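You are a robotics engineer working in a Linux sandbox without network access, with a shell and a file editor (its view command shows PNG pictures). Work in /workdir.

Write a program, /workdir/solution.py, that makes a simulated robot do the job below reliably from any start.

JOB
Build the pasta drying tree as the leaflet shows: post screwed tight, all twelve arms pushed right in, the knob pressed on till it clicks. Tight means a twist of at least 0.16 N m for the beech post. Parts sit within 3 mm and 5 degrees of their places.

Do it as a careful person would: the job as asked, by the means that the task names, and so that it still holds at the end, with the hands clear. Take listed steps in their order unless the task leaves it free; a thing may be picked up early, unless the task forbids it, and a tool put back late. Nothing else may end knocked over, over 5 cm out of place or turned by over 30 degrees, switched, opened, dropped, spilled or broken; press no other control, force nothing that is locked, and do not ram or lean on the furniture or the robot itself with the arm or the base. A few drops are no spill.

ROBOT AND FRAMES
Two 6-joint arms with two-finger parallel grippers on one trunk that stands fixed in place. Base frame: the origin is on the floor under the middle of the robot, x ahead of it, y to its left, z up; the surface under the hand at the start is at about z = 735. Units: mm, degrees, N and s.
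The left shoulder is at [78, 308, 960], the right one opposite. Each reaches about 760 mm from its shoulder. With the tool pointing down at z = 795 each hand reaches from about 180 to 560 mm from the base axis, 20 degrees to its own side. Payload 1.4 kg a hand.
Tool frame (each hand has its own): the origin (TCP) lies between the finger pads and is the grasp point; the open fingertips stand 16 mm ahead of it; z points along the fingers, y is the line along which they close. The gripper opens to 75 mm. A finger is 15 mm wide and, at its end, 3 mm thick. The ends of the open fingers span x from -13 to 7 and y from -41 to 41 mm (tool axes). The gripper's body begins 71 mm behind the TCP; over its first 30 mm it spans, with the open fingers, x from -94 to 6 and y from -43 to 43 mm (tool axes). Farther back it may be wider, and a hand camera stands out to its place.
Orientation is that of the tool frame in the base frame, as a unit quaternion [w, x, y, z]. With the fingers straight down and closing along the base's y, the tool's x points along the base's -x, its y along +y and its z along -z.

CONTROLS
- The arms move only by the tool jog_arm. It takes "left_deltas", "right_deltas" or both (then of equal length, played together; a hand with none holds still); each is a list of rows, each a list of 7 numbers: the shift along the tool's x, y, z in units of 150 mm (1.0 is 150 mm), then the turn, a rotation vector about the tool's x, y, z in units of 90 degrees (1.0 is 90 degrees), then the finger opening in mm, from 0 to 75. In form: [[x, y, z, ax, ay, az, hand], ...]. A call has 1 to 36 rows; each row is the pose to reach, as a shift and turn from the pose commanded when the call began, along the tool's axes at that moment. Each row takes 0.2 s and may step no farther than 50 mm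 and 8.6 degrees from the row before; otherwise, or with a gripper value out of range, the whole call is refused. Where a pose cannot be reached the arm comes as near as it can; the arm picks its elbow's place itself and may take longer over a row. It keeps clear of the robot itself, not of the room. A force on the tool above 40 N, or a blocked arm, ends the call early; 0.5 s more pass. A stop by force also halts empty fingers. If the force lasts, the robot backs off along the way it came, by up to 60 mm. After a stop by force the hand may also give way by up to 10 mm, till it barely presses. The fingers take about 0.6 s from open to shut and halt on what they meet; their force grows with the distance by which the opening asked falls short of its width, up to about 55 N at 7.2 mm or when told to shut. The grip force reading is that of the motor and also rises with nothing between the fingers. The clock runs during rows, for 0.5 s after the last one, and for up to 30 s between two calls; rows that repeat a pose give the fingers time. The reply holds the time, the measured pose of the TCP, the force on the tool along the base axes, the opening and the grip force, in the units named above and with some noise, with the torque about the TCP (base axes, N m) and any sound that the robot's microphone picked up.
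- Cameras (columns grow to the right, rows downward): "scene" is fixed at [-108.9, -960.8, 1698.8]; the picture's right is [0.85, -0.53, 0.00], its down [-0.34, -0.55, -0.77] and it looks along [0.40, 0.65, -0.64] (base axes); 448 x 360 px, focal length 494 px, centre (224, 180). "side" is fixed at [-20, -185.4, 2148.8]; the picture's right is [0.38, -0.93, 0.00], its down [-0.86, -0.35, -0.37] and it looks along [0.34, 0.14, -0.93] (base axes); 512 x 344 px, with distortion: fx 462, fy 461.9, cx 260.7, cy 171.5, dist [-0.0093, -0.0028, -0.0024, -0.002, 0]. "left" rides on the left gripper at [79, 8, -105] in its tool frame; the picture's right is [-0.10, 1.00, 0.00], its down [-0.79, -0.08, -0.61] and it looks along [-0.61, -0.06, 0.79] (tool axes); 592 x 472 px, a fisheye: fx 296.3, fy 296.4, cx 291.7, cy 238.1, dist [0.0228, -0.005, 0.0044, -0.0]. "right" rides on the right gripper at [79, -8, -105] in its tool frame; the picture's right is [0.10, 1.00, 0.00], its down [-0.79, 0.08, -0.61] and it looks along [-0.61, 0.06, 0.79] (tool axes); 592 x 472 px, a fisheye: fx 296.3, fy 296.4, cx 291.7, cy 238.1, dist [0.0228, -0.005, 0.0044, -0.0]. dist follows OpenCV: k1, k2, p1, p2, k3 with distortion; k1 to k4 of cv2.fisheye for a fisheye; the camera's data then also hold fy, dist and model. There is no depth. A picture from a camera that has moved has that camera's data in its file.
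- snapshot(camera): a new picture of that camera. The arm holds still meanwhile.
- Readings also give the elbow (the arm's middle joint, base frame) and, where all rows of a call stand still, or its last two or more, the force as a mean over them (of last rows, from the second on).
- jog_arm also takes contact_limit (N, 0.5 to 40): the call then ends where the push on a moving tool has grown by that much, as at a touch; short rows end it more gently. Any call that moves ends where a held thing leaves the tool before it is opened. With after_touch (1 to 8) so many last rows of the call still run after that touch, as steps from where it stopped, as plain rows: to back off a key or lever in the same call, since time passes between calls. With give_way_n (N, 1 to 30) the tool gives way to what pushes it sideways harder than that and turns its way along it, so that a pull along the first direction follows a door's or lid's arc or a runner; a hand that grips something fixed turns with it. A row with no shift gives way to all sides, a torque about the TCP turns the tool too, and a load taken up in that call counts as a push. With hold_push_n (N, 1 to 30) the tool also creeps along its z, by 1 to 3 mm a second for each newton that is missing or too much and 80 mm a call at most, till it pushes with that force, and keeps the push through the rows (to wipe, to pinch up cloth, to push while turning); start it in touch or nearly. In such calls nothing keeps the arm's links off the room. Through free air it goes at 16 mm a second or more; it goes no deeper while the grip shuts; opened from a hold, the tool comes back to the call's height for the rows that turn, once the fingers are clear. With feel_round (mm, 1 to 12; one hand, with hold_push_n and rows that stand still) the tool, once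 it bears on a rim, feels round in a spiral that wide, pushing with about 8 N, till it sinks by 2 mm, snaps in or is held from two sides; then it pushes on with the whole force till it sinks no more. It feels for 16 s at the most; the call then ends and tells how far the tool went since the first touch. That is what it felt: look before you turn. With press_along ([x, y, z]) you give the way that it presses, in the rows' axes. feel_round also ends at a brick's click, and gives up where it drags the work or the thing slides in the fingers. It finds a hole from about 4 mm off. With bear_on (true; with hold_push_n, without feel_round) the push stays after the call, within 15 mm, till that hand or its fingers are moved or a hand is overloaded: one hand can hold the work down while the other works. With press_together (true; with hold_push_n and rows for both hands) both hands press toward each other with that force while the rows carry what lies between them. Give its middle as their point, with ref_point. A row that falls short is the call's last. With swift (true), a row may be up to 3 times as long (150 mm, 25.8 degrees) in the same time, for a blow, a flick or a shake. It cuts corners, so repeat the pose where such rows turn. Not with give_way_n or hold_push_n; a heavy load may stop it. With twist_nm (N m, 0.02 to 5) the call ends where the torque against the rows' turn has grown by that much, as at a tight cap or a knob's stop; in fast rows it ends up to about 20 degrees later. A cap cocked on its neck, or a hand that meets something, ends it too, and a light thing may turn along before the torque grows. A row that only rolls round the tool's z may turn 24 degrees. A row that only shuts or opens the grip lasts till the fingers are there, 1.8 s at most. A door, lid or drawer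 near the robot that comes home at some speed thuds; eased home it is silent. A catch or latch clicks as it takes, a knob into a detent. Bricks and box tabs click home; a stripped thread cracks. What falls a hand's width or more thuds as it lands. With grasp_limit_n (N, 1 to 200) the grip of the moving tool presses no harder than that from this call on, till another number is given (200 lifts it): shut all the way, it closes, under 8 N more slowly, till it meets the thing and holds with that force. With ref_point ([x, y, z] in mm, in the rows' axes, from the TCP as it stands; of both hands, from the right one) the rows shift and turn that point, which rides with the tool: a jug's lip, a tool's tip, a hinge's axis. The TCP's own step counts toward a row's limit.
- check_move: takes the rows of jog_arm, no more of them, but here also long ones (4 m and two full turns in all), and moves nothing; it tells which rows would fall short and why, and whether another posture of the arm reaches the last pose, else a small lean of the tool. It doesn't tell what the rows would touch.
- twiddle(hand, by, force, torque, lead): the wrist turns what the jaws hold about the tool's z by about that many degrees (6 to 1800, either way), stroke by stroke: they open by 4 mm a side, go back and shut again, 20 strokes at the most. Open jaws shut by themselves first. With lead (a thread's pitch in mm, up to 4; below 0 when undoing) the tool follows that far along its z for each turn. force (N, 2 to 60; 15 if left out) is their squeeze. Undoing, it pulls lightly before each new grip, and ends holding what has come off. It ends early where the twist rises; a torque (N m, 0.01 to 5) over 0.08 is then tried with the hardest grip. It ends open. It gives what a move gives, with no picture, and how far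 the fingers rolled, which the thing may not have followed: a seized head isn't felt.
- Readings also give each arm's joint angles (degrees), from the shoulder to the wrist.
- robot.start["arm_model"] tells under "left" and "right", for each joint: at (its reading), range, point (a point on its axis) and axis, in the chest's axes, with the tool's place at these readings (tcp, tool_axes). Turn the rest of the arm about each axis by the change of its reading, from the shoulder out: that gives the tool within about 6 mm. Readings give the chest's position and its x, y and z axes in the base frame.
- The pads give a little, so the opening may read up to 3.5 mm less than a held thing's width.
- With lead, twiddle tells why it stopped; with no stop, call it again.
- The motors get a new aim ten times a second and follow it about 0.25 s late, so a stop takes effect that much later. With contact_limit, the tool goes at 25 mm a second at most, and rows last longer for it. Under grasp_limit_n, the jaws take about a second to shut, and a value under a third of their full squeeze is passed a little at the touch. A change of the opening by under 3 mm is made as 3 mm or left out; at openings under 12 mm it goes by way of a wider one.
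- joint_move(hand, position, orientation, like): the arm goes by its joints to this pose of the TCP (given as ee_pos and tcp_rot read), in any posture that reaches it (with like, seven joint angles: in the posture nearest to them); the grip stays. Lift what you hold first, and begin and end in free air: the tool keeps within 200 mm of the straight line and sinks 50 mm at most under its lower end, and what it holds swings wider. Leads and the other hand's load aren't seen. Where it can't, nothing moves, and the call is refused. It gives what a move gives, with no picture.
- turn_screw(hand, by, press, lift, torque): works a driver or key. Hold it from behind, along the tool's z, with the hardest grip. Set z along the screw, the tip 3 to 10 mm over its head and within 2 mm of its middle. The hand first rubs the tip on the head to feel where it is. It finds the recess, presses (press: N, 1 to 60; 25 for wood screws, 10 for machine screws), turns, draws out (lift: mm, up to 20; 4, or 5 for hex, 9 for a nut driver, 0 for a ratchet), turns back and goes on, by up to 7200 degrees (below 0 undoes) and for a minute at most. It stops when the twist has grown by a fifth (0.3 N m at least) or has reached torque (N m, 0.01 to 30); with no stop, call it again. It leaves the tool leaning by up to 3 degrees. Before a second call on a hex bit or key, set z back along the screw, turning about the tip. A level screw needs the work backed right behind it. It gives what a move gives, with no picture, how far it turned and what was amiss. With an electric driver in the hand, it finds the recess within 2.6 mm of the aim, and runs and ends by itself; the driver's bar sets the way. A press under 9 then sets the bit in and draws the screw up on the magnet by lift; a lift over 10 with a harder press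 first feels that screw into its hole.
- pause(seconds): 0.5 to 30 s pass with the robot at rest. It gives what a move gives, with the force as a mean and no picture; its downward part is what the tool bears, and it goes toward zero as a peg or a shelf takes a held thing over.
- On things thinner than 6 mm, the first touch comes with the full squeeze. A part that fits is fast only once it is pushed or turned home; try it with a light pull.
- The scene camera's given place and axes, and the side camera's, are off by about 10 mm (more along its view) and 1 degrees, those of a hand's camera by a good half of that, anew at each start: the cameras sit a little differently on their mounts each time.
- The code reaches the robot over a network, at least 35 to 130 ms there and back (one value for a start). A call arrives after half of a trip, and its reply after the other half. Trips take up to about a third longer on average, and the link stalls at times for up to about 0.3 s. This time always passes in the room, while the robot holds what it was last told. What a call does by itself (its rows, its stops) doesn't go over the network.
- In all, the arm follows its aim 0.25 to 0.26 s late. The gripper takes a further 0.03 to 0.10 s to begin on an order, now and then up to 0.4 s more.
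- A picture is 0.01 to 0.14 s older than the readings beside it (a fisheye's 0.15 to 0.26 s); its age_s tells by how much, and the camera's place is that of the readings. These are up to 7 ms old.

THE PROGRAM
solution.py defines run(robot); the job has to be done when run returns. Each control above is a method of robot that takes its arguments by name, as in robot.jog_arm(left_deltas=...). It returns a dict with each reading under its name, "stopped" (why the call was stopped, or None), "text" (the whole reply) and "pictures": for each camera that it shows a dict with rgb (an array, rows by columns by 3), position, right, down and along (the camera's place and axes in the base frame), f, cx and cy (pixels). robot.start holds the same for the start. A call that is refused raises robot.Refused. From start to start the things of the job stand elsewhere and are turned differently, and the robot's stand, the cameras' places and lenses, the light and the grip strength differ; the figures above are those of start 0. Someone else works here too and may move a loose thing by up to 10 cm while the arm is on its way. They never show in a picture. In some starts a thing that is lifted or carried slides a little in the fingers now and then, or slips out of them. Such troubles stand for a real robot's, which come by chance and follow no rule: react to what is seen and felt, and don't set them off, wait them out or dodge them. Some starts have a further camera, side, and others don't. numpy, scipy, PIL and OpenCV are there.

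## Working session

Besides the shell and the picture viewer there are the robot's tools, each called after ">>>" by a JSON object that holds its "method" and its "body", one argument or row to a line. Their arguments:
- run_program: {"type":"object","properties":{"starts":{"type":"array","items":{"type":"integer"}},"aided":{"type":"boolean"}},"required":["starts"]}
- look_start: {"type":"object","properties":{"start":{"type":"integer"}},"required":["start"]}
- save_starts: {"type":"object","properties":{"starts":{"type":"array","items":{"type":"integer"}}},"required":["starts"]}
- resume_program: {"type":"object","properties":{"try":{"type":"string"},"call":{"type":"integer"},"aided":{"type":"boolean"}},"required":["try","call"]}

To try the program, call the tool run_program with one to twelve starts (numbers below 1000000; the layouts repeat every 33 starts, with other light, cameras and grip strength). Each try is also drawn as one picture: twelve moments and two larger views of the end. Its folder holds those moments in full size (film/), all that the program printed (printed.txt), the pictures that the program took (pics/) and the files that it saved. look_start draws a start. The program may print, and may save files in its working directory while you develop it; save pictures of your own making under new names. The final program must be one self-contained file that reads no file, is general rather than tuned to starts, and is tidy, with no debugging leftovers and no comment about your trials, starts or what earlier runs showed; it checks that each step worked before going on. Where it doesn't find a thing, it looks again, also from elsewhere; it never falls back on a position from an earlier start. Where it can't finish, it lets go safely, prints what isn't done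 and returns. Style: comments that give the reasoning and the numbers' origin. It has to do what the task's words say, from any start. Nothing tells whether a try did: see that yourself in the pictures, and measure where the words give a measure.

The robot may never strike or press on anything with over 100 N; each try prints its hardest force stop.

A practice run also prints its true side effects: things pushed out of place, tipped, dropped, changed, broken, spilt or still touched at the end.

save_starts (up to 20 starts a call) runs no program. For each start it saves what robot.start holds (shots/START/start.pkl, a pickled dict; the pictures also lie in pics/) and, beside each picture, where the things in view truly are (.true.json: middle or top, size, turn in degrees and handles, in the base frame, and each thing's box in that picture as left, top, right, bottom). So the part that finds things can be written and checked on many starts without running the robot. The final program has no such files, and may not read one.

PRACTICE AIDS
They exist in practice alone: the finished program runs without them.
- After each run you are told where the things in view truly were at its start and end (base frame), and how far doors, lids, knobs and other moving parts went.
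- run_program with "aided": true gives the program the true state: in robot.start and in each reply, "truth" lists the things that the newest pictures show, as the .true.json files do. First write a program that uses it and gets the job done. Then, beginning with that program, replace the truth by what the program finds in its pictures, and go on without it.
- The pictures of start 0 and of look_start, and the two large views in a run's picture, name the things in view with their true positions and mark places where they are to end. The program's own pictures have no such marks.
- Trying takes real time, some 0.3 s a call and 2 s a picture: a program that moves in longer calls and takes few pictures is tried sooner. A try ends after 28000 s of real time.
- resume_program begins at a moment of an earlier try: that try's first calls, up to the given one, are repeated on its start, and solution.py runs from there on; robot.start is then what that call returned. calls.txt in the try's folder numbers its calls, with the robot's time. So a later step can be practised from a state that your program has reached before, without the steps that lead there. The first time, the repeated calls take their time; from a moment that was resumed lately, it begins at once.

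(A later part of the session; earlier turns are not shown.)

```bash
cd /workdir && cat > /tmp/h17.py <<'E'
def dry(job):
    while job.tree is None: job.next_step()
    for a in job.arms: a.told=a.read=a.q=REST.copy(); a.grip=a.width=72
    for x in (340,360,380,400,430):
      for y in (-80,-30,30,90):
        job.tree.pose=frame(p=[x,y,759]); s=''
        for arm in job.arms:
            span,start=job.stroke_range(arm,STROKE_GRASP,place(job.tree.pose)); b=[]
            for t in (start,start-span/2,start-span):
                T=frame(spin(2,t),place(job.tree.pose))@STROKE_GRASP; q=arm.reading_for(T)
                p=job.within_reach(arm,job.line(arm,backed(T,HOVER),q),72); b.append(int(norm(place(arm.tool(p[-1])-T))))
            s+=f'   {arm.name} span {span} start {start} back {b}'
        print(x,y,s)
E
./hh.sh /tmp/h17.py 0 | grep -vE "^\[[0-9]+\] " 
```

```text
340 -80    left span 110 start 0.0 back [6, 59, 59]   right span 100 start 90.0 back [59, 33, 13]
340 -30    left span 100 start 0.0 back [6, 59, 59]   right span 100 start 90.0 back [59, 53, 13]
340 30    left span 100 start 10.0 back [6, 59, 59]   right span 100 start 100.0 back [59, 60, 13]
340 90    left span 40 start -50.0 back [39, 59, 59]   right span 110 start 110.0 back [59, 60, 13]
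360 -80    left span 110 start 0.0 back [26, 59, 59]   right span 100 start 90.0 back [59, 53, 33]
360 -30    left span 110 start 10.0 back [33, 59, 59]   right span 100 start 90.0 back [59, 60, 33]
360 30    left span 100 start 10.0 back [33, 59, 59]   right span 110 start 100.0 back [59, 60, 33]
360 90    left span 90 start 10.0 back [33, 46, 59]   right span 110 start 110.0 back [59, 60, 33]
380 -80    left span 120 start 10.0 back [53, 59, 59]   right span 110 start 90.0 back [59, 60, 59]
380 -30    left span 110 start 10.0 back [53, 59, 59]   right span 100 start 90.0 back [59, 60, 59]
380 30    left span 100 start 10.0 back [53, 59, 59]   right span 110 start 100.0 back [59, 60, 59]
380 90    left span 100 start 20.0 back [59, 59, 59]   right span 110 start 110.0 back [59, 60, 53]
400 -80    left span 110 start 10.0 back [59, 59, 59]   right span 100 start 80.0 back [59, 60, 59]
400 -30    left span 110 start 10.0 back [59, 59, 59]   right span 100 start 90.0 back [59, 60, 59]
400 30    left span 100 start 10.0 back [59, 59, 59]   right span 110 start 100.0 back [59, 60, 59]
400 90    left span 100 start 20.0 back [59, 59, 59]   right span 110 start 100.0 back [59, 60, 59]
430 -80    left span 110 start 10.0 back [59, 59, 59]   right span 100 start 80.0 back [59, 60, 59]
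430 -30    left span 110 start 10.0 back [59, 59, 59]   right span 110 start 90.0 back [59, 60, 59]
430 30    left span 110 start 20.0 back [59, 59, 59]   right span 110 start 100.0 back [59, 60, 59]
430 90    left span 100 start 20.0 back [59, 59, 59]   right span 110 start 100.0 back [59, 60, 59]
0 robot s 74 pics 11 cpu 1.4
```

```bash
cd /workdir && cat > /tmp/ed.py <<'E'
from sub import sub
s=open('src/p5_post.py').read()
a=s.index('    def screw_post(self):'); b=s.index('    def homeward(self, most):')
new='''    def leave_post(self, arm):
        self.swing_back(arm, -SIDE_ON * arm.side)
        self.withdraw(arm)

    def screw_post(self):
        """The hand with the wider strokes turns the post; the other one watches the foot."""
        centre = place(self.tree.pose)
        ranges = {arm: self.stroke_range(arm, STROKE_GRASP, centre) for arm in self.arms}
        arm = max(self.arms, key=lambda arm: ranges[arm][0] + 25 * (arm.grip == 0))
        helper, (span, start) = self.other(arm), ranges[arm]
        if helper.grip == 0:
            self.leave_post(helper)
        if span < 40:
            raise Mishap("the post is out of reach")
        if arm.grip:
            self.rest(helper)
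            side_on = frame(spin(2, -SIDE_ON * arm.side), centre) @ STROKE_GRASP
            self.travel({arm: arm.reading_for(backed(side_on, HOVER))}, 72)
            self.check(arm, self.tree, "is not where it was")
            self.glide({arm: shifted(side_on, place(self.tree.pose) - centre)})
        try:
            self.swing_back(arm, start)
            sweep = self.arc(arm, arm.tool(), place(self.tree.pose), -span)[::6]
            self.travel({helper: self.viewpoint(helper, carry(self.tree.pose, 50 * Z), 145, partner=sweep)}, 75)
            self.tighten(arm, span, start)
        finally:
            self.leave_post(arm)
        self.rest(*self.arms)

    def tighten(self, arm, span, start):
        """Turns the post till the foot turns along, and on till the lowest holes face the hands.

        The foot's friction on the table, some 0.4 N m (12 N at about 50 mm, friction 0.7), is
        then the twist on the thread: well over the 0.16 N m asked. A stroke gives up to two
        signs of it, its twist and the turn of the marble's veins; three are asked for.
        """
        tree, before, twist, signs = self.tree, None, 0, 0
        left, angle, follows = None, span, 1.0
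        for _ in range(28):
            tree.holes = []
            view, (fit,) = self.look(self.other(arm), tree)
            if (fit or 0) < GONE:
                raise Mishap("the tree is not where it was")
            pattern = veins(view, place(tree.pose))
            if before is not None and self.screwed > THREAD_TURN - 150:
                signs += int(has_turned(before, pattern)) + int(twist > 0.15)
            before, self.tight = pattern, self.tight or signs >= 3
            if self.tight:
                if not self.find_holes([view, self.picture(arm)]):
                    raise Mishap("the post's holes were not found")
                was, left = left, (self.facing() - FACING + 15) % 180 - 15
                dbg("facing", wrap(self.facing(), 180), left)  #D
                if left < 7:
                    return
                if was is not None:             # the pads creep, so the tree makes only a part of a stroke
                    follows = np.clip((wrap(was - left - 60, 180) + 60) / angle + 0.15, 0.4, 1)
                angle = min(span, 7 + left / follows)
            twist = self.stroke(arm, start, angle, self.homeward(angle / 10) - (not signs) * THREAD_PITCH * angle / 360 * Z)
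            self.screwed += angle
            self.swing_back(arm, start)
        raise Mishap("the post does not get tight")

'''
open('src/p5_post.py','w').write(s[:a]+new+s[b:])
sub(5,'''CLUTCH = 30.0 ''','''SIDE_ON = 70.0                                  # hands come to the post from their side; behind is the robot's slab
CLUTCH = 30.0 ''')
E
python3 /tmp/ed.py; grep -n "def check" -A6 src/p4_job.py | head -12; grep -h "see . tree" runs/022_start*/dbg.txt | awk '{print $6}' | cut -d= -f2 | sort -n | awk '{a[NR]=$1} END{print NR, a[int(NR*.01)+1], a[int(NR*.05)], a[int(NR*.2)], a[int(NR*.5)]}'
```

```text
44:    def check(self, arm, thing, complaint):
45-        """Looks at a thing and its surroundings; it has to be where it is thought to be."""
46-        view, fits = self.look(arm, *self.scene(thing))
47-        if (fits[0] or 0) < 0.5 or self.lies_reversed(thing, [view]):
48-            raise Mishap(f"the {thing.name} {complaint}")
49-
50-    def lies_reversed(self, thing, views):
874 0.57 0.64 0.80 0.90
```

```bash
cd /workdir && cat > /tmp/fix10.py <<'E'
import harness,os,sys
g=harness.load(None,[]); os.chdir('/tmp/rp'); CK=g['checkpoint']; job=harness.from_truth(g,10); g['DBG']['n']='10'; g['DBG']['file']=None; CK(job,'x'); os.rename('ck_10_x.bin','state10.bin')
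E
PYTHONPATH=. python3 /tmp/fix10.py; time PUSH=1 ./hs.sh; grep " push " /tmp/all.txt | head -26 | cut -c1-100; grep " push " /tmp/all.txt | grep -c "\[-inf -inf\]"; grep -c " push " /tmp/all.txt
```

```text
0 body(-10, 'push_in/travel') 682 pics 114 cpu 8.4
1 body(-8, 'push_in/travel') 701 pics 123 cpu 7.3
2 route(0, '') body(-17, 'push_in/travel') 717 pics 126 cpu 8.8
3 route(-5, '') body(-4, 'push_in/travel') 802 pics 142 cpu 10.7
4 body(-16, 'push_in/travel') 716 pics 126 cpu 7.6
5 body(-9, 'push_in/travel') 701 pics 121 cpu 8.5
7 body(-18, 'push_in/travel') 757 pics 131 cpu 8.8
8 body(-16, 'push_in/travel') route(-12, '') 712 pics 124 cpu 9.0
9 body(-11, 'push_in/travel') 683 pics 114 cpu 9.4
10 FAIL ('an arm is missing') ['next_step', 'fit_level', 'fetch_dowels', 'choose_dowel'] 5 391 pics 83 cpu 3.6
11 body(-10, 'push_in/travel') 738 pics 125 cpu 7.9
12 body(-17, 'push_in/travel') 692 pics 117 cpu 7.9
13 body(-19, 'push_in/travel') 706 pics 120 cpu 8.8
14 body(-10, 'push_in/travel') 809 pics 142 cpu 9.5
15 body(-11, 'push_in/travel') 698 pics 117 cpu 6.7
16 body(-13, 'push_in/travel') route(-18, '') FAIL ('no clear way for the right arm') ['next_step', 'check_arms', 'push_in', 'travel', 'route'] 6 591 pics 107 cpu 5.9
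17 body(-16, 'push_in/travel') 675 pics 114 cpu 5.5
18 body(-15, 'push_in/travel') 696 pics 117 cpu 7.2
19 body(-17, 'push_in/travel') 727 pics 127 cpu 7.3
20 route(-6, '') body(-12, 'push_in/travel') 698 pics 118 cpu 11.5
21 route(0, '') body(-17, 'push_in/travel') 701 pics 117 cpu 10.2
22 route(-21, '') FAIL ('no clear way for the right arm') ['next_step', 'check_arms', 'push_in', 'travel', 'route'] 6 418 pics 95 cpu 4.7
23 body(-17, 'push_in/travel') 673 pics 115 cpu 7.7
24 body(-18, 'push_in/travel') 723 pics 126 cpu 7.2
25 body(-20, 'push_in/travel') 690 pics 117 cpu 8.2
26 route(-12, '') FAIL ('no clear way for the right arm') ['next_step', 'check_arms', 'push_in', 'travel', 'route'] 6 538 pics 114 cpu 6.2
27 route(0, '') body(-4, 'take/travel') 693 pics 128 cpu 9.4
28 body(-8, 'push_in/travel') 731 pics 127 cpu 8.9
29 body(-10, 'push_in/travel') 749 pics 129 cpu 8.6
30 body(-14, 'push_in/travel') 683 pics 121 cpu 5.1
31 route(-7, '') body(-13, 'push_in/travel') 665 pics 112 cpu 10.1
times [682, 701, 717, 802, 716, 701, 686, 757, 712, 683, 391, 738, 692, 706, 809, 698, 591, 675, 696, 727, 698, 701, 418, 673, 723, 690, 538, 693, 731, 749, 683, 665, 746]
[0] push (0, 0) [ -inf 52.62] [ 0 15]
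[0] push (0, 1) [53.79 53.65] [16  6]
[0] push (1, 0) [-inf  49.] [0 1]
[0] push (1, 1) [53.79 53.99] [16  5]
[0] push (2, 0) [48.87  -inf] [31  0]
[0] push (2, 1) [53.79 53.79] [16 27]
[0] push (3, 0) [52.65  -inf] [7 0]
[0] push (3, 1) [53.65 53.79] [ 4 16]
[0] push (4, 0) [53.65  -inf] [6 0]
[0] push (4, 1) [49.   53.79] [ 1 16]
[0] push (5, 0) [53.79 49.  ] [27  9]
[0] push (5, 1) [ -inf 53.65] [0 4]
[0] push (0, 0) [ -inf 52.58] [ 0 14]
[0] push (0, 1) [53.97 53.54] [27 28]
[0] push (1, 0) [ -inf 48.39] [0 1]
[0] push (1, 1) [53.95 54.03] [16 28]
[0] push (2, 0) [48.33  -inf] [31  0]
[0] push (2, 1) [53.77 53.1 ] [16 26]
[0] push (3, 0) [52.59  -inf] [29  0]
[0] push (3, 1) [53.57 54.11] [ 4 27]
[0] push (4, 0) [53.67  -inf] [28  0]
[0] push (4, 1) [49.14 53.19] [ 1 16]
[0] push (5, 0) [53.93 49.02] [27  9]
[0] push (5, 1) [ -inf 53.24] [ 0 15]
[2] push (0, 0) [53.79 53.99] [16  5]
[2] push (0, 1) [ -inf 52.83] [ 0 15]
34
715Traceback (most recent call last):
  File "/tmp/fix10.py", line 1, in <module>
    import harness,os,sys
  File "/workdir/harness.py", line 2, in <module>
    from fakebot import *
  File "/workdir/fakebot.py", line 2, in <module>
    from replay import *
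  File "/workdir/replay.py", line 2, in <module>
    import sys,json,glob,subprocess,os,numpy as np,cv2
ModuleNotFoundError: No module named 'cv2'

real	2m17.475s
user	4m20.127s
sys	0m6.414s
```

```bash
cd /workdir && cat > /tmp/ed.py <<'E'
from sub import sub
sub(6,'''        self.rest(self.other(arm))
        self.travel({arm: arm.reading_for(shifted(tools[best], -35 * way))}, 0)
''','''        self.rest(self.other(arm))
        self.squeeze({arm: 0})
        self.travel({arm: arm.reading_for(shifted(tools[best], -35 * way))})
''')
sub('harness.py',"arm.width=arm.grip or (43 if 'grasp_limit_n' in o else arm.width);","arm.width=arm.grip or (43 if 'grasp_limit_n' in o else arm.width*('push_in' not in where()));")
E
python3 /tmp/ed.py; sed -i '1i import sys; sys.path.insert(0,"/workdir")' /tmp/fix10.py; python3 /tmp/fix10.py; time PUSH=1 ./hs.sh; grep " push " /tmp/all.txt | grep "\[-inf -inf\]" | cut -c1-18 | tr '\n' ' '
```

```text
3 route(-11, '') 833 pics 142 cpu 12.4
8 route(-17, '') body(-5, 'take/travel') FAIL ('no clear way for the right arm') ['next_step', 'check_arms', 'push_in', 'travel', 'route'] 6 624 pics 115 cpu 8.3
16 route(-18, '') FAIL ('no clear way for the right arm') ['next_step', 'check_arms', 'push_in', 'travel', 'route'] 6 608 pics 107 cpu 6.3
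20 route(-4, '') 721 pics 118 cpu 12.0
21 route(0, '') 727 pics 117 cpu 10.5
22 route(-21, '') FAIL ('no clear way for the right arm') ['next_step', 'check_arms', 'push_in', 'travel', 'route'] 6 420 pics 95 cpu 4.7
24 route(-3, '') 756 pics 126 cpu 9.1
26 route(-13, '') FAIL ('no clear way for the right arm') ['next_step', 'check_arms', 'push_in', 'travel', 'route'] 6 541 pics 114 cpu 6.2
27 route(0, '') body(-4, 'take/travel') 713 pics 128 cpu 8.5
times [704, 728, 745, 833, 743, 729, 712, 778, 624, 715, 776, 758, 719, 732, 834, 725, 608, 702, 724, 750, 721, 727, 420, 699, 756, 717, 541, 713, 756, 775, 706, 685, 774]
[6] push (1, 1) [- [6] push (1, 1) [- [8] push (1, 1) [- [14] push (1, 1) [ [14] push (1, 1) [ [20] push (1, 0) [ [20] push (1, 0) [ [28] push (1, 0) [ [28] push (1, 0) [ [30] push (1, 1) [ [30] push (1, 1) [ [3] push (1, 1) [- [3] push (1, 1) [- [5] push (1, 0) [- [5] push (1, 0) [- [7] push (0, 0) [- [7] push (1, 0) [- [7] push (0, 0) [- [7] push (1, 0) [- [11] push (0, 0) [ [11] push (1, 0) [ [11] push (0, 0) [ [11] push (1, 0) [ [19] push (1, 1) [ [19] push (1, 1) [ [23] push (1, 0) [ [23] push (1, 0) [ [27] push (0, 1) [ [27] push (1, 1) [ [27] push (0, 1) [ [27] push (1, 1) [ [31] push (1, 0) [ [31] push (1, 0) [ 
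real	2m25.182s
user	4m36.856s
sys	0m6.517s
```

```bash
cd /workdir && for s in 8 16 22 26; do grep -E "^\[$s\] (push|route)" /tmp/all.txt | tail -3 | cut -c1-100; done; cat > /tmp/ed.py <<'E'
from sub import sub
sub(6,'''        scores = np.array([np.minimum(*(self.ease(arm, shifted(tools, -back * way), [], 0) for back in (10, 35)))
                           - 10 * tools[:, 2, 2] for arm in self.arms])
''','''        scores = np.array([np.min([self.ease(arm, shifted(tools, by), [], 0)    # the hand comes from above
                                   for by in (-10 * way, -35 * way, 60 * Z - 35 * way)], 0)
                           - 10 * tools[:, 2, 2] for arm in self.arms])
''')
E
python3 /tmp/ed.py; PUSH=1 ./hs.sh 8 16 22 26 3 24
```

```text
[8] push (0, 1) [-inf 46.6] [ 0 11]
[8] push (1, 0) [53.12 53.63] [15 28]
[8] route short by -16.57 [17.18 17.76]
[16] push (0, 0) [ -inf 51.09] [0 2]
[16] push (0, 1) [53.59 54.14] [27 27]
[16] route short by -18.22 [20.7  12.58]
[22] push (0, 0) [53.79 53.99] [16  5]
[22] push (0, 1) [ -inf 51.07] [0 2]
[22] route short by -21.33 [22.46 22.22]
[26] push (0, 1) [ -inf 51.07] [0 2]
[26] push (1, 0) [53.79 53.99] [16  5]
[26] route short by -13.39 [17.78  9.78]
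8 route(-2, '') body(-5, 'take/travel') 732 pics 124 cpu 9.4
16 route(0, '') 721 pics 116 cpu 8.2
22 route(-5, '') 682 pics 122 cpu 7.6
26 route(-4, '') 827 pics 142 cpu 9.9
times [839, 732, 721, 682, 755, 827]
```

```bash
cd /workdir && ls runs/022_start61/ck_* runs/022_start99/ck_* runs/021_start21/ck_*knob* runs/021_start36/ck_*knob* | grep -E "knob|level5"; cat > ex_push.py <<'E'
def experiment(job):
    job.fitted = [job.add('dowel', DOWEL, width=12) for _ in range(12)]; job.retire(*job.fitted)
    job.checks, job.proud, job.shyness, job.leant = CHECKS, {}, 0.0, False
    job.finish()
E
python3 build.py exp=ex_push.py ck='runs/022_start61/ck_*press_knob6.bin'; python3 seat.py runs/022_start61 runs/022_start99 runs/021_start21 runs/021_start36
```

```text
runs/021_start21/ck_368_press_knob6.bin
runs/021_start36/ck_385_press_knob6.bin
runs/022_start61/ck_354_fit_level5.bin
runs/022_start61/ck_420_press_knob6.bin
runs/022_start99/ck_254_fit_level5.bin
runs/022_start99/ck_285_press_knob6.bin
runs/022_start61/ck_420_press_knob6.bin 420
022_start61 12 r 80 80 80 80 80 80 84 79 80 79 79 79  az +2 -1 +0 -0 -0 +0 +2 +0 -3 +0 -1 -0
022_start99 12 r 79 80 79 79 80 79 80 79 80 79 82 79  az +2 +2 -0 -1 -2 -0 -0 +1 -2 +1 +0 -0
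021_start21 12 r 80 80 80 82 80 80 80 79 80 79 80 78  az -0 -0 +1 -2 +3 +1 -0 -2 +1 -2 +1 +0
021_start36 12 r 79 82 79 80 80 80 79 80 79 80 80 79  az +3 +2 +1 +1 +1 -2 +1 -1 -0 -2 +1 +1
```

>>> {"method": "resume_program", "body": {
  "try": "022_start61",
  "call": 420,
  "aided": true
}}

```text
start 61: the program ran to its end; ended at 945 s after 171 calls; force stops 0; side effects: none; picture: runs/023_start61/film.png
truly, at the start (base frame, mm): marble foot middle [496.0, -86.0, 752.0], turned 77.0 degrees; dowel arm middle [407.0, 319.0, 757.0], turned -26.0 degrees; dowel arm middle [390.0, 285.0, 757.0], turned -26.0 degrees; dowel arm middle [374.0, 251.0, 757.0], turned -26.0 degrees; dowel arm middle [357.0, 217.0, 757.0], turned -26.0 degrees; dowel arm middle [341.0, 182.0, 757.0], turned -26.0 degrees; dowel arm middle [324.0, 148.0, 757.0], turned -26.0 degrees; dowel arm middle [341.0, -285.0, 757.0], turned 16.0 degrees; dowel arm middle [351.0, -322.0, 757.0], turned 16.0 degrees; dowel arm middle [362.0, -359.0, 757.0], turned 16.0 degrees; dowel arm middle [372.0, -395.0, 757.0], turned 16.0 degrees; dowel arm middle [382.0, -432.0, 757.0], turned 16.0 degrees; dowel arm middle [392.0, -468.0, 757.0], turned 16.0 degrees; beech post middle [349.0, -67.0, 757.0], turned -57.0 degrees; red top knob middle [326.0, -194.0, 751.0], turned 3.0 degrees; post holder middle [277.0, 19.0, 746.0], turned -87.0 degrees
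truly, at the end (base frame, mm): marble foot middle [399.0, -64.0, 752.0], turned 48.0 degrees; dowel arm middle [451.0, -3.0, 928.0], turned -130.0 degrees; dowel arm middle [475.0, -40.0, 904.0], turned -163.0 degrees; dowel arm middle [477.0, -80.0, 880.0], turned 168.0 degrees; dowel arm middle [460.0, -115.0, 856.0], turned 140.0 degrees; dowel arm middle [376.0, 12.0, 977.0], turned 107.0 degrees; dowel arm middle [419.0, 13.0, 952.0], turned 75.0 degrees; dowel arm middle [383.0, -141.0, 952.0], turned -102.0 degrees; dowel arm middle [423.0, -139.0, 977.0], turned -73.0 degrees; dowel arm middle [323.0, -89.0, 904.0], turned 18.0 degrees; dowel arm middle [341.0, -9.0, 856.0], turned -43.0 degrees; dowel arm middle [321.0, -47.0, 880.0], turned -12.0 degrees; dowel arm middle [346.0, -123.0, 928.0], turned 48.0 degrees; beech post middle [399.0, -64.0, 884.0], turned -43.0 degrees; red top knob middle [399.0, -64.0, 1022.0], turned 142.0 degrees; arm holder middle [366.0, -375.0, 746.0], turned -75.0 degrees
Trouble: the tree is not where it was.
Trouble: the tree is not where it was.
Not done: an arm of level 2 is not seen to be right in.
```

```bash
cd /workdir && grep -E "arms out|push \(|MISHAP|CHECKPOINT|knob on|Mishap" runs/023_start61/dbg.txt | cut -c1-200; python3 seat.py -v runs/023_start61; W=210 ./lg.sh 023_start61 432 470 "dowel n=|rack|review" | head -60
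```

```text
[432] CHECKPOINT check_arms6
[444] arms out [ 0.9  0.1  0.6 15.1  0.  -0.1  0.2  4.   0.1 -0.   0.2  0.1]
[444] push (1, 1) [-inf -inf] [0 0]
[444] push (3, 1) [52.65  -inf] [7 0]
[448] MISHAP ast):
    raise Mishap("the tree is not where it was")
<run_path>.Mishap: the tree is not where it was
[461] CHECKPOINT check_arms6
[473] arms out [ 0.9  0.2  0.6  0.1  0.4  0.3  0.3  4.6 -0.  -0.3 -0.1 -0.2]
[473] push (3, 1) [51.93  -inf] [7 0]
[477] MISHAP ast):
    raise Mishap("the tree is not where it was")
<run_path>.Mishap: the tree is not where it was
[490] CHECKPOINT check_arms6
[502] arms out [ 0.7  0.6  0.4 15.8 -0.4 -0.6  0.1  4.  -0.1 -0.4  0.1 -0.5]
[502] push (1, 1) [-inf -inf] [0 0]
[502] push (3, 1) [52.8 -inf] [29  0]
[507] CHECKPOINT check_arms6
[519] arms out [ 0.8  0.6  0.5 12.5  0.5 -0.1  0.5  0.2  0.1 -0.6 -0.  -0.3]
[519] CHECKPOINT press_knob6
[541] knob on [ -1.26  -0.19 240.28]
[541] CHECKPOINT check_arms6
[553] arms out [ 0.7  0.3  0.4 10.9 -0.4 -0.3  0.3  0.3 -0.1 -0.3  0.1 -0.4]
[553] push (1, 1) [-inf -inf] [0 0]
[553] CHECKPOINT check_arms6
[565] arms out [ 0.8  0.7  0.6  7.3 -0.2 -0.3  0.   0.2 -0.1 -0.3  0.1 -0.5]
[565] push (1, 1) [-inf -inf] [0 0]
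[565] CHECKPOINT check_arms6
[577] arms out [ 1.   0.   0.7 11.  -0.3 -0.1  0.2  0.4 -0.7 -0.2 -0.2 -0. ]
[577] push (1, 1) [-inf -inf] [0 0]
[577] CHECKPOINT check_arms6
[589] arms out [ 1.   0.6  0.5  3.5 -0.6 -0.6 -0.1  0.4  0.1 -0.  -0.5 -0.1]
023_start61 12 r 80 80 80 80 80 80 80 79 80 79 79 79  az +3 -0 +1 +1 +1 +1 +3 +1 -2 +1 -0 +1
   (3, 0) 422:84/+2 509:80/+2
[432] see r fingers n=70 share=0.94 m=0 res=0.17 [0.03 0.05 -0.06 -0.01 -0.01 0.02 0.01] 
[432] foot 0.9 [396. -66. 0.]
[432] see l tree n=94 share=0.96 m=2 res=0.15 [1.21 -0.43 -1.74 0.25 -0.13 -0.1 0.04] off [0.8 -2.6 -1.8]
[432] see r tree n=125 share=0.90 m=2 res=0.24 [0.19 1.6 0.02 -0.06 -0.12 0.06 0.07] off [0.3 -2.2 -0.2]
[432] see l tree n=98 share=0.99 m=1 res=0.15 [0.07 -0.32 0.31 -0. -0.08 0.02 0.1] off [0. -2.7 0.1]
[432] see r tree n=118 share=0.78 m=4 res=0.22 [-1.39 1.79 -0.54 -0.08 -0.04 0.31 -0.03] off [-1.6 -0.6 -0.8]
[432] see l tree n=43 share=0.93 m=0 res=0.16 [-0.25 -0.53 0.01 -0.03 0.11 -0.01 -0.02] off [-0.8 -2. -0.3]
[432] see r tree n=49 share=0.97 m=0 res=0.12 [-0.14 1.15 0.58 0.13 0.02 0.01 0.03] off [-0.8 -0.8 0.2]
[432] see r knob n=25 share=0.96 m=0 res=0.19 [0.05 -1.77 0.02 0. 0.25 0.04 -0.01] off [0.1 -5.1 -1.5]
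[432] see r knob n=29 share=0.84 m=1 res=0.14 [-1.67 1. -0.45 -0.07 -0.17 -0.03 0.01] off [-1.6 -3.5 -1.9]
[432] see r knob n=27 share=0.94 m=1 res=0.13 [0.39 2.61 -0.29 0.15 -0.01 0.09 -0.02] off [-0.5 -1.5 -1.8]
[432] see l knob n=14 share=0.50 m=0 res=0.11 [-1.03 -1.22 1.13 -0.1 0.09 -0.04 -0.03] off [-1.8 -4.5 -0.4]
[432] see r knob n=27 share=0.91 m=2 res=0.11 [-0.45 0.88 0.21 -0.33 -0.55 -0.12 0.] off [-1.5 -2.3 -1.3]
[432] CHECKPOINT check_arms6
[433] play l rows=10 t=700.7 at [280.3 318.7 1054.7] lag [-0. 1.8 -0.1 0.2 0. 0.3] F [-2.1 -0.2 -1.3] w 74.8 
[433] play r rows=10 t=700.7 at [281.4 -321.6 1054.4] lag [-1.5 -1.2 -1.2 -0.3 0. -0.1] F [0.8 -0.1 1.6] w 74.5 
[434] see l fingers n=70 share=1.00 m=1 res=0.09 [0.07 0. -0.15 0.01 0.01 -0.02 0.05] 
[435] see r fingers n=70 share=0.94 m=0 res=0.10 [0. -0.01 -0.01 -0. -0.01 0.01 0.01] 
[436] play l rows=9 t=703.3 at [434.5 238.4 1047.7] lag [2. 2.3 -0.8 0.2 -0.2 0.2] F [-0.4 0.4 0.2] w 74.8 
[436] play r rows=9 t=703.3 at [434.7 -240.1 1044.8] lag [1.2 -2.2 -1.3 -0.4 -0.3 -0.4] F [-2.9 0.1 -1.7] w 74.5 
[437] see l fingers n=69 share=0.95 m=0 res=0.09 [-0. 0.04 -0.1 -0.01 -0. -0.01 0.05] 
[438] see r fingers n=69 share=1.00 m=0 res=0.10 [0.05 0. 0.03 0.02 -0.03 -0.02 -0.03] 
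[439] play l rows=10 t=706.2 at [341.5 137.2 1045.3] lag [-0.3 -1.1 -0.1 -0.1 -0.1 -0.7] F [3. -2.8 2.6] w 74.8 
[439] play r rows=10 t=706.2 at [343.2 -141.4 1042.9] lag [0.1 0.3 -0.4 0.1 -0.3 0.7] F [2.2 0.5 0.] w 74.5 
[440] see l fingers n=70 share=0.98 m=0 res=0.11 [0. 0.04 0.04 -0.02 0.01 0.02 -0.03] 
[441] see r fingers n=70 share=0.96 m=0 res=0.17 [0.08 0.01 -0.02 -0.01 -0.02 0.02 0.03] 
[442] play l rows=10 t=709.0 at [404.3 361.4 1043.] lag [3.4 -0.1 -0.1 -0.2 0.2 -0.3] F [0.5 0.3 0.5] w 74.8 
[442] play r rows=10 t=709.0 at [406.9 -363.7 1043.4] lag [1.3 1.7 -1.8 0.3 0.2 -0.1] F [-1.8 0.4 -1.7] w 74.5 
[443] see l fingers n=70 share=0.96 m=1 res=0.10 [0.03 -0.09 -0.12 -0. -0.01 -0. 0.05] 
[444] see r fingers n=70 share=0.93 m=0 res=0.14 [-0.02 0.01 -0.05 -0.01 0.01 -0.02 0.04] 
[444] foot 0.88 [396. -63. 0.]
[444] see l tree n=102 share=0.91 m=3 res=0.15 [2.21 1.63 -2.51 0.27 0.01 -0.04 0.05] off [1.5 -0.5 -2.8]
[444] see r tree n=125 share=0.87 m=1 res=0.22 [-1.45 0.15 -0.64 -0.11 0.01 0.13 0.09] off [0.1 -1.7 -1.1]
[444] see l tree n=99 share=0.98 m=1 res=0.11 [-1.15 0.53 -0.46 0.06 0.04 -0.05 0.09] off [-0.5 -1.1 -1.]
[444] see r tree n=126 share=0.83 m=1 res=0.22 [-1.08 0.18 -0.56 -0.03 0.04 0.1 0.05] off [-0.9 -1.1 -1.1]
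[444] see l tree n=44 share=0.98 m=1 res=0.13 [-1.72 -1.54 0.82 -0.12 0.09 -0.11 -0.02] off [-1.8 -2.5 0.2]
[444] see r tree n=49 share=0.97 m=1 res=0.13 [-1.08 1.37 0.56 0.16 0.11 0.05 0.05] off [-1.3 -0.4 -0.]
[444] see r knob n=25 share=0.87 m=1 res=0.18 [0.64 -2.05 -0.09 -0.15 -0.24 -0.02 -0.05] off [-0.8 -4.9 -1.4]
[444] see r knob n=28 share=0.91 m=1 res=0.22 [-0.99 0.44 0.05 -0.01 -0.23 0.03 0.06] off [-2. -3.9 -1.3]
[444] see r knob n=27 share=0.92 m=1 res=0.13 [0.31 1.61 -0. -0.17 0.06 -0.09 0.02] off [-1.4 -2.4 -1.2]
[444] see r knob n=28 share=0.87 m=1 res=0.13 [-0.32 1.78 0.25 0.12 -0.17 0.11 -0.] off [-2.1 -1.8 -0.9]
[444] see l tree n=105 share=0.90 m=2 res=0.19 [1.69 1.72 -1.74 0.18 -0.02 0.16 0.02] off [1.1 0. -2.3]
[444] see r tree n=130 share=0.86 m=1 res=0.24 [0.63 -0.97 -0.28 -0.09 -0.02 -0.1 0.08] off [-0.1 -2. -1.]
[444] see l tree n=104 share=0.98 m=1 res=0.12 [0.08 0.56 -0.23 0.04 0.01 0.02 0.09] off [-0.5 -1.1 -1.]
[444] see r tree n=139 share=0.82 m=0 res=0.21 [-0.16 0.32 -0.15 0.04 0. 0.03 0.05] off [-0.9 -1.3 -1.]
[444] see l tree n=45 share=0.97 m=1 res=0.14 [-1.19 -1.54 0.99 -0.13 0.07 -0.1 -0.03] off [-1.8 -2.6 0.1]
[444] see r tree n=51 share=0.96 m=1 res=0.15 [-0.75 1.29 0.62 0.15 0.08 0.04 0.05] off [-1.4 -0.5 -0.2]
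[444] arms out [0.9 0.1 0.6 15.1 0. -0.1 0.2 4. 0.1 -0. 0.2 0.1]
[444] push (1, 1) [-inf -inf] [0 0]
[444] push (3, 1) [52.65 -inf] [7 0]
[445] play r rows=11 t=719.3 at [255.3 -440.5 1041.4] lag [-0.9 0. 0.1 -0.1 -0. -0.7] F [-0.3 1.8 -1.1] w 74.5 
[446] play l rows=2 t=721.0 at [404.9 361.3 1043.4] lag [3.2 0.4 -0.4 -0.2 0. -0.2] F [-2.2 -0.5 -0.9] w 0.0 
[447] play l rows=16 t=724.8 at [529.3 78.9 915.7] lag [1.7 -3. -0.9 -0.4 -0. 0.] F [-2.6 1.5 -0.1] w 0.0 
[448] MISHAP ast):
[449] play l rows=10 t=727.7 at [257.5 442.5 1043.2] lag [-1.9 -0.3 -0. 0.2 0.6 -0.1] F [1.5 1.3 0.] w 0.0 
[450] play l rows=5 t=729.3 at [281.2 319. 1053.] lag [-0.6 1.4 1.7 0.2 0.3 0.2] F [-0.1 0. 0.1] w 74.5 
[450] play r rows=5 t=729.3 at [282. -321.3 1051.9] lag [-2.1 -1.7 1.3 -0.3 0.1 -0.] F [0.3 -1. -0.2] w 74.5 
[451] see l fingers n=70 share=1.00 m=2 res=0.09 [0.18 -0.01 -0.17 0.02 0.02 -0.01 0.08] 
[452] see r fingers n=70 share=0.94 m=0 res=0.13 [-0.01 -0. -0.07 0. 0.01 -0.01 0.] 
[453] play l rows=9 t=732.0 at [433.7 242.3 1046.7] lag [3. -1.9 0.2 0.1 -0.5 0.3] F [1.3 1. 0.] w 74.5 
```

View /workdir/runs/023_start61/film.png

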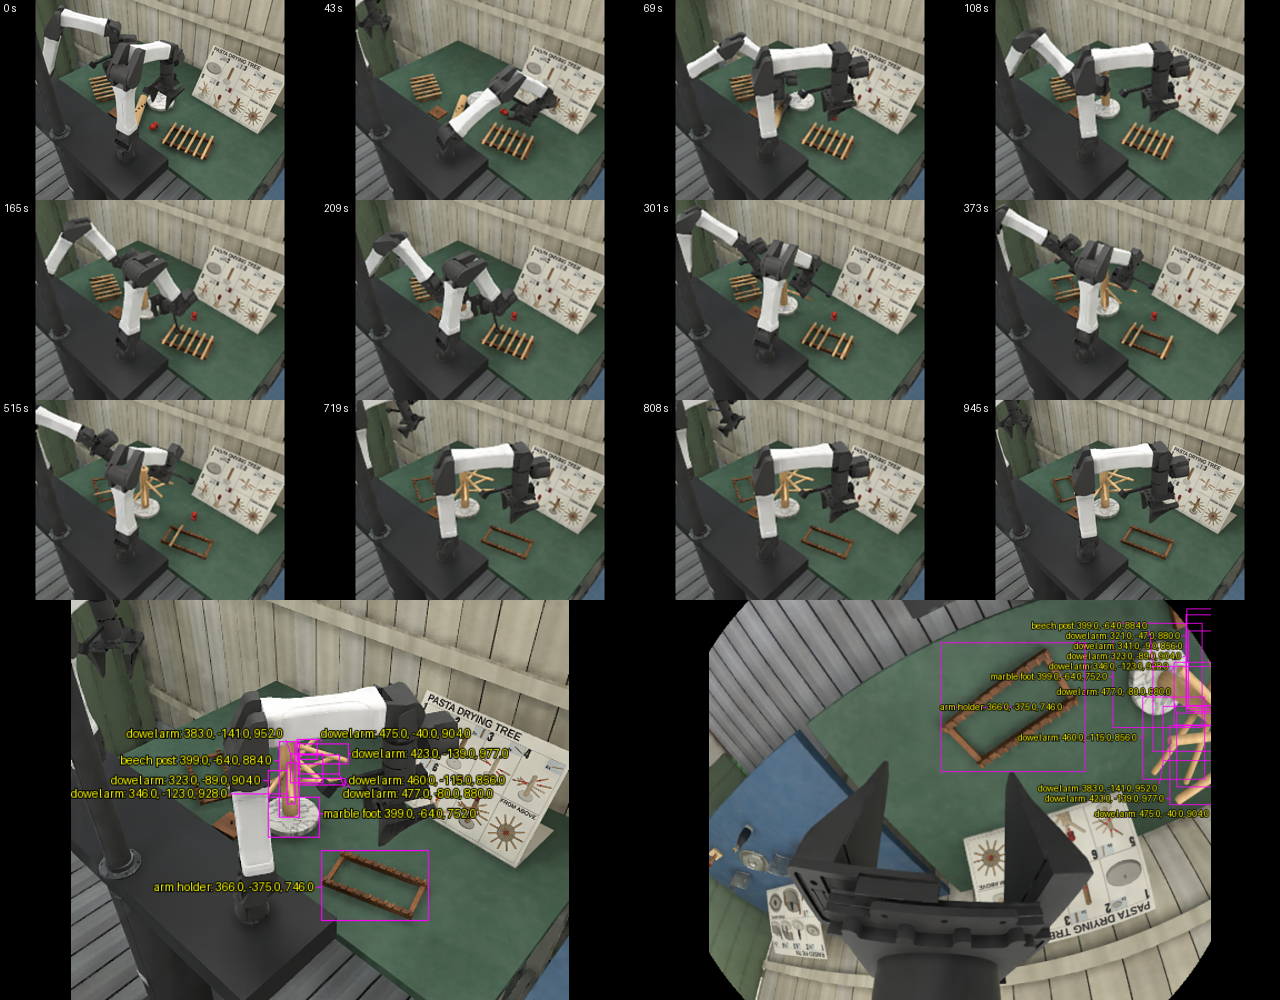

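```bash
cd /workdir && cat > t_arms2.py <<'E'
"""t_arms2.py run n hole_index: draws one arm's fits in the survey that ends at call n"""
import sys,os,glob,re,numpy as np,replay,cv2
from PIL import Image
d=os.path.abspath('runs/'+sys.argv[1]); n=int(sys.argv[2]); k=int(sys.argv[3])
g=replay.load(d); G=type('G',(),g); F=replay.Fake(d,n-12,g); g['DBG']['robot']=F
job=g['restore'](open(glob.glob(d+f'/ck_{n-12}_*')[0],'rb').read()); g['DBG']['n']=n-12
views=job.survey(); ims=[]
def draw(v,t,uv,fits):
    if t is not job.fitted[k]: return
    im=cv2.resize(v.rgb.astype(np.uint8),None,fx=3,fy=3,interpolation=cv2.INTER_CUBIC)
    for q,f in zip(uv,fits): cv2.circle(im,tuple((q*3+1).round().astype(int)),2,(0,60,255) if f else (255,0,255),-1)
    c=(uv.mean(0)*3).astype(int); im=np.pad(im,((200,200),(200,200),(0,0)))[c[1]:c[1]+400,c[0]:c[0]+400]; ims.append(im)
    print(v.arm.name,len(uv),fits.mean().round(2),G.place(G.inv(job.tree.pose@G.in_hole(*G.HOLES[k]))@t.pose).round(1))
g['DBG']['draw']=draw
print(np.array(list(job.measure_arms(views).values())).round(1))
ims+=[0*ims[0]]*(-len(ims)%3); Image.fromarray(np.vstack([np.hstack(ims[i:i+3]) for i in range(0,len(ims),3)])).save('v/m.png')
E
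python3 t_arms2.py 023_start61 444 3
```

```text
left 19 0.63 [-0.2 -0.1  1.8]
right 28 0.96 [-0.4  0.1 12.3]
right 26 0.54 [-0.4  0.2 16.4]
left 30 0.4 [-0.4  0.2 16.5]
right 35 0.8 [-0.4  0.2 16.8]
right 48 0.75 [-0.4  0.2 16.7]
[ 0.9  0.1  0.6 15.1  0.  -0.1  0.2  4.   0.1 -0.   0.2  0.1]
```

View /workdir/v/m.png

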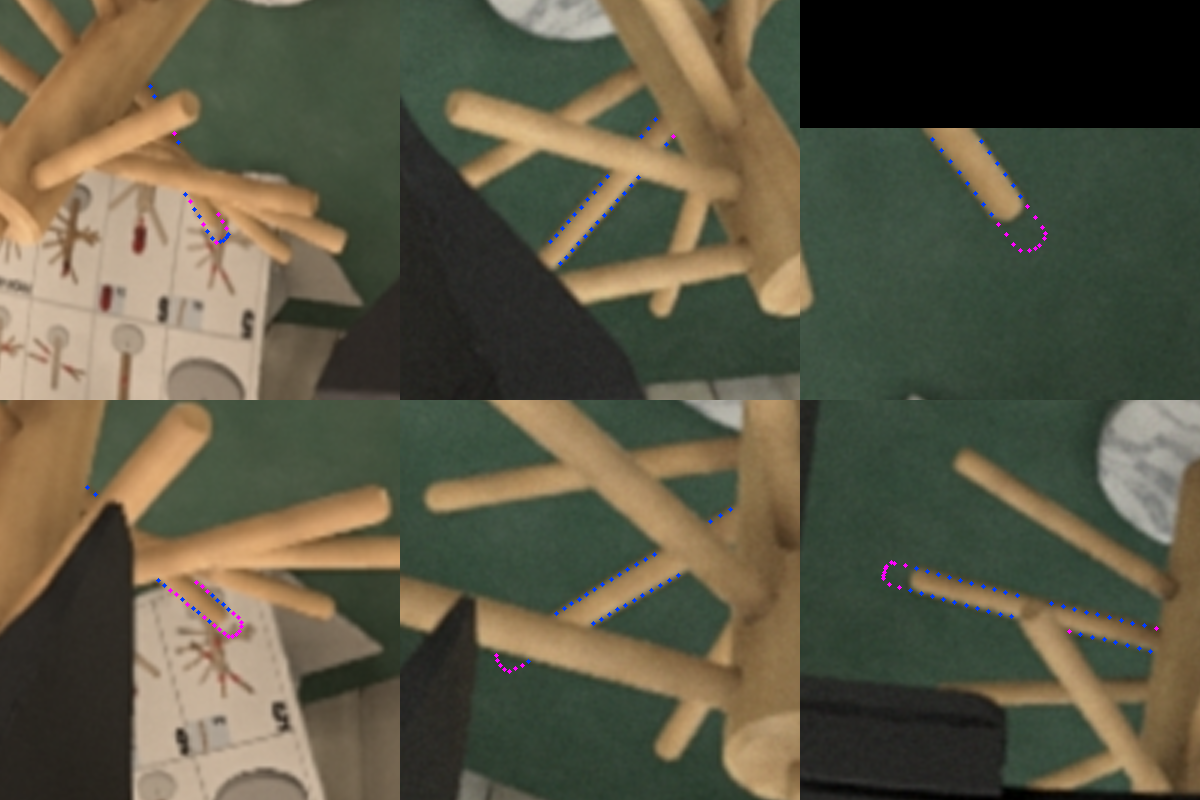

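```bash
cd /workdir && cat > /tmp/ed.py <<'E'
from sub import sub
s=open('src/p6_arms.py').read()
a=s.index('    def measure_arms(self, views):'); b=s.index('    def push_in(self, hole, force):')
new='''    def stand_out(self, view, dowel, hole):
        """How far the arm in a hole stands out by one picture; None unless that shows its end well."""
        tree, whole, own = self.tree, self.tree.frame, HOLES.index(hole)
        self.put(dowel, tree.pose @ in_hole(*hole, HOLE_DEPTH - 2), np.ones(6) / 4)
        self.loosen(dowel, [0, 0, 4, 2, 0.6, 0], dowel.pose)
        tree.frame = whole[:own] + whole[own + 1:]
        fit, tree.frame = self.match(view, dowel), whole
        axis, shifts = dowel.pose[:3, 2], slice(dowel.slot, dowel.slot + 3)
        dbg("end", hole, fit and (fit.share, axis @ fit.P[shifts, shifts] @ axis, 2 + axis @ fit.twist[:3]))  #D
        if fit and fit.share > 0.7 and axis @ fit.P[shifts, shifts] @ axis < 2.5 ** 2:
            return 2 + axis @ fit.twist[:3]
        return None

    def measure_arms(self, views):
        """For each hole, how far its arm stands out; infinite where no picture tells.

        The chamfered ends look up to 1.5 mm longer than they are, so the arms' median counts as 0.
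        """
        dowel, table = Thing("dowel", DOWEL, self.foot.slot), []
        for view in views:
            self.review([view], self.tree)
            table.append([self.stand_out(view, dowel, hole) for hole in HOLES])
        dbg("ends", np.array(table, float).T.round(1))  #D
        out = [np.median([by for by in column if by is not None] or [np.inf]) for column in zip(*table)]
        return dict(zip(HOLES, out - np.clip(np.median(out), 0, 1.5)))

'''
new=new.replace('''        dowel, table = Thing("dowel", DOWEL, self.foot.slot), []
''','''        dowel, table = self.add("dowel", DOWEL), []
        self.retire(dowel)                      # it only stands in for one arm after the other
''')
open('src/p6_arms.py','w').write(s[:a]+new+s[b:])
sub(6,'''            self.fitted.append(dowel)
''','')
sub(5,'''        self.fitted = []                        # and those that are
''','')
sub(6,'''        self.sight(arm)
        tools, way = pushers()
''','''        _, (fit,) = self.look(arm, self.tree)   # the camera may well face away from the post
        if fit is not None and fit < GONE:
            raise Mishap("the tree is not where it was")
        tools, way = pushers()
''')
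E
python3 /tmp/ed.py
cat > t_arms.py <<'E'
"""t_arms.py runs..: at each recorded survey with arms fitted, the measured stand-out against the truth"""
import sys,os,glob,re,numpy as np,replay,json
from PIL import Image
V='-v' in sys.argv
for d in [a for a in sys.argv[1:] if a!='-v']:
    d=os.path.abspath(d); L=open(d+'/dbg.txt').read()
    for m in re.finditer(r'\[(\d+)\] (?:CHECKPOINT (fit_level[1-5]|press_knob6)|(arms out))',L):
        n=int(m[1]); g=replay.load(d); G=type('G',(),g); F=replay.Fake(d,n-12,g)
        snaps=[c for c in F.L if c['n']<=n and c['name']=='snapshot']
        if len(snaps)<8 or m[2] and f'[{n}] arms out' in L: continue
        g['DBG']['robot']=F; job=g['restore'](open(glob.glob(d+(f'/ck_{n}_{m[2]}*' if m[2] else f'/ck_{n-12}_check*'))[0],'rb').read()); job.shyness=0
        views=[]
        if m[3]:
            try: views=job.survey()
            except BaseException as e: print(n,repr(e)); continue
        else:
          for c in snaps:
            cam=c['kw']['camera']; p=c['r']['pictures'][cam]; p['rgb']=np.array(Image.open(F.P[tuple(p['position'])][0]).convert('RGB')); views.append(G.View(job.arms[cam=='right'],p))
        g['HOLES']=H=g['HOLES'][:2*job.level]; E=[]
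        g['dbg']=lambda *a:E.append(a) if a[0] in('ends','end') else 0
        out=job.measure_arms(views)
        T={}
        for c in snaps:
            th=c['r']['truth']; th=th['things'] if isinstance(th,dict) else th
            for t in th: T[t['name'],tuple(t['centre'])]=t
        post=np.array([k[1] for k in T if k[0]=='beech post'][0]); D=np.array([k[1] for k in T if k[0]=='dowel arm'])
        true=[np.hypot(*(D[np.linalg.norm(D-G.middle(job.tree.pose@G.in_hole(*h)),axis=1).argmin()]-post)[:2])-79.4 for h in H]
        print(os.path.basename(d),n,'out',np.array(list(out.values())).round(1),'true',{i:round(t,1) for i,t in enumerate(true) if t>1.2},'views',*np.isfinite(E[-1][1]).sum(1),flush=True)
        if V:
            print(E[-1][1])
            for h in H: print(h,*[np.round(e[2],2) for e in E[:-1] if e[1]==h and e[2]])
E
python3 t_arms.py runs/023* 2>&1 | cut -c1-200;  python3 t_arms.py -v runs/023* 2>&1 | head -25 | cut -c1-200
```

```text
023_start61 444 out [ 0.9 -0.7  0.6 -1.1  0.1 -0.2  0.6  4.2  0.4  1.3 -0.3 -0.1] true {7: 4.3} views 4 3 4 4 3 2 3 2 3 1 3 3
023_start61 473 out [ 0.8 -0.5  0.8 -0.9  0.6 -0.2  0.5  4.6  0.3  0.3 -0.8 -1.3] true {7: 4.3} views 4 3 4 4 3 2 3 2 3 1 3 3
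023_start61 502 out [ 0.5  0.   0.5 -0.8  0.3 -0.7  0.1  4.1  0.1  0.6 -0.2 -1.4] true {7: 4.3} views 4 3 4 2 3 2 3 2 3 1 3 3
023_start61 519 out [ 0.6 -0.4  0.4 -0.7  0.6 -0.6  0.6  0.7  0.4  0.5 -0.7 -1.1] true {} views 4 3 4 3 3 4 3 1 3 1 3 3
023_start61 553 out [ 0.6 -0.6  0.4 -0.9  0.  -0.5  0.2  0.6  0.1  0.6 -0.3 -1.5] true {} views 4 3 4 4 3 2 3 1 3 1 3 3
023_start61 565 out [ 0.6 -0.5  0.6 -0.9  0.  -0.4  0.1  0.9 -0.   0.8 -1.  -0.8] true {} views 4 3 4 4 3 3 3 1 3 1 3 3
023_start61 577 out [ 0.8 -0.1  0.7 -0.2  0.3 -0.1 -0.1  0.7  0.3  0.5  0.5 -1.2] true {} views 4 3 4 4 3 3 3 1 3 1 3 3
023_start61 589 out [ 0.7 -0.3  0.4  2.   0.   0.4 -0.   0.7  0.2  0.5 -0.2 -1.7] true {} views 4 3 4 2 3 4 3 1 3 2 3 3
023_start61 444 out [ 0.9 -0.7  0.6 -1.1  0.1 -0.2  0.6  4.2  0.4  1.3 -0.3 -0.1] true {7: 4.3} views 4 3 4 4 3 2 3 2 3 1 3 3
[[ 3.   1.7  nan  nan  3.   1.8  nan  nan]
 [ nan  nan  nan  0.7  nan  0.8  nan  1.3]
 [ 1.7  2.1  nan  nan  2.1  2.4  nan  nan]
 [ nan  nan  nan -0.3  0.2  0.6  nan  1.4]
 [ nan  0.3  nan  nan  1.6  2.3  nan  nan]
 [ nan  nan  nan  nan  2.5  0.1  nan  nan]
 [ nan  2.1  nan  nan  0.4  2.3  nan  nan]
 [ 5.6  nan  nan  nan  5.8  nan  nan  nan]
 [ nan  2.   nan  1.5  nan  1.9  nan  nan]
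 [ nan  nan  nan  nan  2.8  nan  nan  nan]
 [ nan  nan  nan  1.2  nan  2.5  nan  0.7]
 [-0.2  nan  nan  nan  1.4  2.6  nan  nan]]
(0, 0) [0.85 2.63 2.98] [0.91 1.82 1.75] [0.86 1.23 3.01] [1.   1.38 1.78]
(0, 1) [ 0.88 15.84  2.02] [0.99 2.89 0.73] [1.   1.91 0.84] [0.97 0.94 1.34]
(1, 0) [0.92 1.49 1.7 ] [0.87 0.82 2.14] [0.98 0.75 2.06] [0.92 0.62 2.41]
(1, 1) [0.79 7.14 9.9 ] [ 0.99 16.05  1.9 ] [ 1.    3.97 -0.31] [0.71 5.56 0.2 ] [1.   3.96 0.57] [0.98 1.22 1.43]
(2, 0) [ 0.87 16.06  1.98] [0.89 1.23 0.29] [0.95 1.17 1.6 ] [0.87 0.5  2.26]
(2, 1) [0.69 3.34 1.66] [0.98 6.87 0.45] [0.85 3.06 2.53] [1.   5.95 0.06] [ 0.83 16.03  2.42]
(3, 0) [0.82 1.83 2.07] [0.97 3.98 0.38] [0.82 0.56 2.26]
(3, 1) [0.77 1.04 5.6 ] [0.85 0.89 5.84] [ 0.98 15.88  1.78]
(4, 0) [0.86 1.52 2.03] [1.   1.38 1.48] [0.96 8.09 0.85] [0.92 0.51 1.91] [ 0.73 16.04  2.14]
(4, 1) [0.69 2.11 1.87] [ 0.95  8.6  -0.4 ] [0.86 0.92 2.77]
(5, 0) [ 0.86 16.05  1.92] [0.97 1.65 1.21] [0.9  1.   2.46] [0.82 3.33 0.65]
(5, 1) [ 0.94  4.77 -0.23] [0.89 6.73 2.72] [0.93 2.23 1.44] [0.96 5.08 2.56]
```

```bash
cd /workdir && python3 t_arms.py runs/022* runs/021* runs/020* runs/019* runs/018* runs/017* 2>&1 | cut -c1-200 | tail -50
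```

```text
022_start59 292 out [ 0.2 -1.   0.1  0.8 -0.6  0.5] true {} views 5 3 3 4 4 4
021_start21 274 out [ 0.2  0.3  1.6  0.9  0.1 -2.1] true {2: 2.2} views 3 5 3 3 4 3
020_start25 239 out [-0.1  0.1] true {} views 3 4
020_start25 345 out [-0.1  0.1 -1.   0.3 -0.2 -0.3  0.4  1.3] true {} views 5 4 5 4 2 3 3 3
020_start25 359 out [-0.4  0.3 -0.7  0.1 -0.1 -0.5  0.5  0.7] true {} views 5 5 5 4 2 3 3 2
020_start25 516 out [ 0.2 -0.3 -1.9 -0.3  inf -1.   inf  1.3  1.6  0.3] true {} views 4 5 3 4 0 3 0 3 2 4
020_start25 541 out [ 0.4 -0.5 -0.9 -0.4 -1.6 -0.9  0.4  1.   0.7  0.5] true {} views 3 5 4 4 1 3 2 3 2 4
018_start28 374 out [ 0.2 -0.5 -0.1 -0.8  0.3  0.   1.   1.8] true {7: 4.0} views 5 3 3 1 3 2 3 3
018_start28 469 out [ 0.3  0.1  0.2 -1.   0.2 -1.7  0.3  inf  0.1  0.8] true {7: 4.3} views 4 3 3 3 3 3 2 0 3 1
017_start13 354 out [-1.7  0.2 -0.2  1.6] true {} views 3 1 4 3
017_start13 514 out [-0.4 -0.1  0.1 -0.1  1.1  0.5] true {} views 2 3 1 3 3 4
017_start13 610 out [-0.   0.3  0.   0.1 -0.8 -0. ] true {} views 2 3 1 3 3 4
017_start13 706 out [ 0.7 -0.3  0.8 -1.3 -0.5  0.3] true {} views 2 2 1 3 3 3
017_start13 807 out [-0.1  0.2 -2.1 -0.3  0.9  0.1] true {} views 3 3 2 3 3 3
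017_start13 911 out [ 0.1 -0.1 -4.7 -0.   0.4  0.2] true {} views 4 3 2 3 3 3
017_start2 325 out [ 0.1 -0.3  0.4 -0.1] true {} views 3 1 3 3
017_start2 489 out [ 0.3 -0.  -0.2 -0.1  0.4  0.6  0.  -1.1] true {} views 4 5 2 5 2 2 2 3
017_start2 503 out [ 0.1 -0.  -0.6 -0.6  0.2  0.1 -0.3  0. ] true {} views 4 5 2 5 2 2 2 3
017_start2 517 out [ 0.1 -0.1 -0.4 -0.7  0.2  0.1 -0.3  0.2] true {} views 4 5 3 5 2 2 2 3
017_start2 531 out [ 0.4 -0.1 -0.1 -0.2  0.8  0.4  0.1 -2.3] true {} views 4 5 2 4 2 2 2 3
017_start2 545 out [ 0.3 -0.3 -1.3 -0.6  0.4  0.3  0.7 -2.7] true {} views 4 4 2 4 3 2 3 3
017_start26 354 out [0.1 0.6] true {} views 4 3
017_start26 460 out [0.2 0.3] true {} views 4 3
017_start26 519 out [-0.3  0.4] true {} views 4 3
017_start26 541 out [-0.6  inf] true {1: 1.4} views 2 0
017_start7 464 out [-0.2 -0.8  0.8  0.1  2.3 -0.4  1.   1.3 -0.1  0.5 -2.1  0.1] true {} views 2 4 3 4 1 3 3 4 2 2 2 1
```

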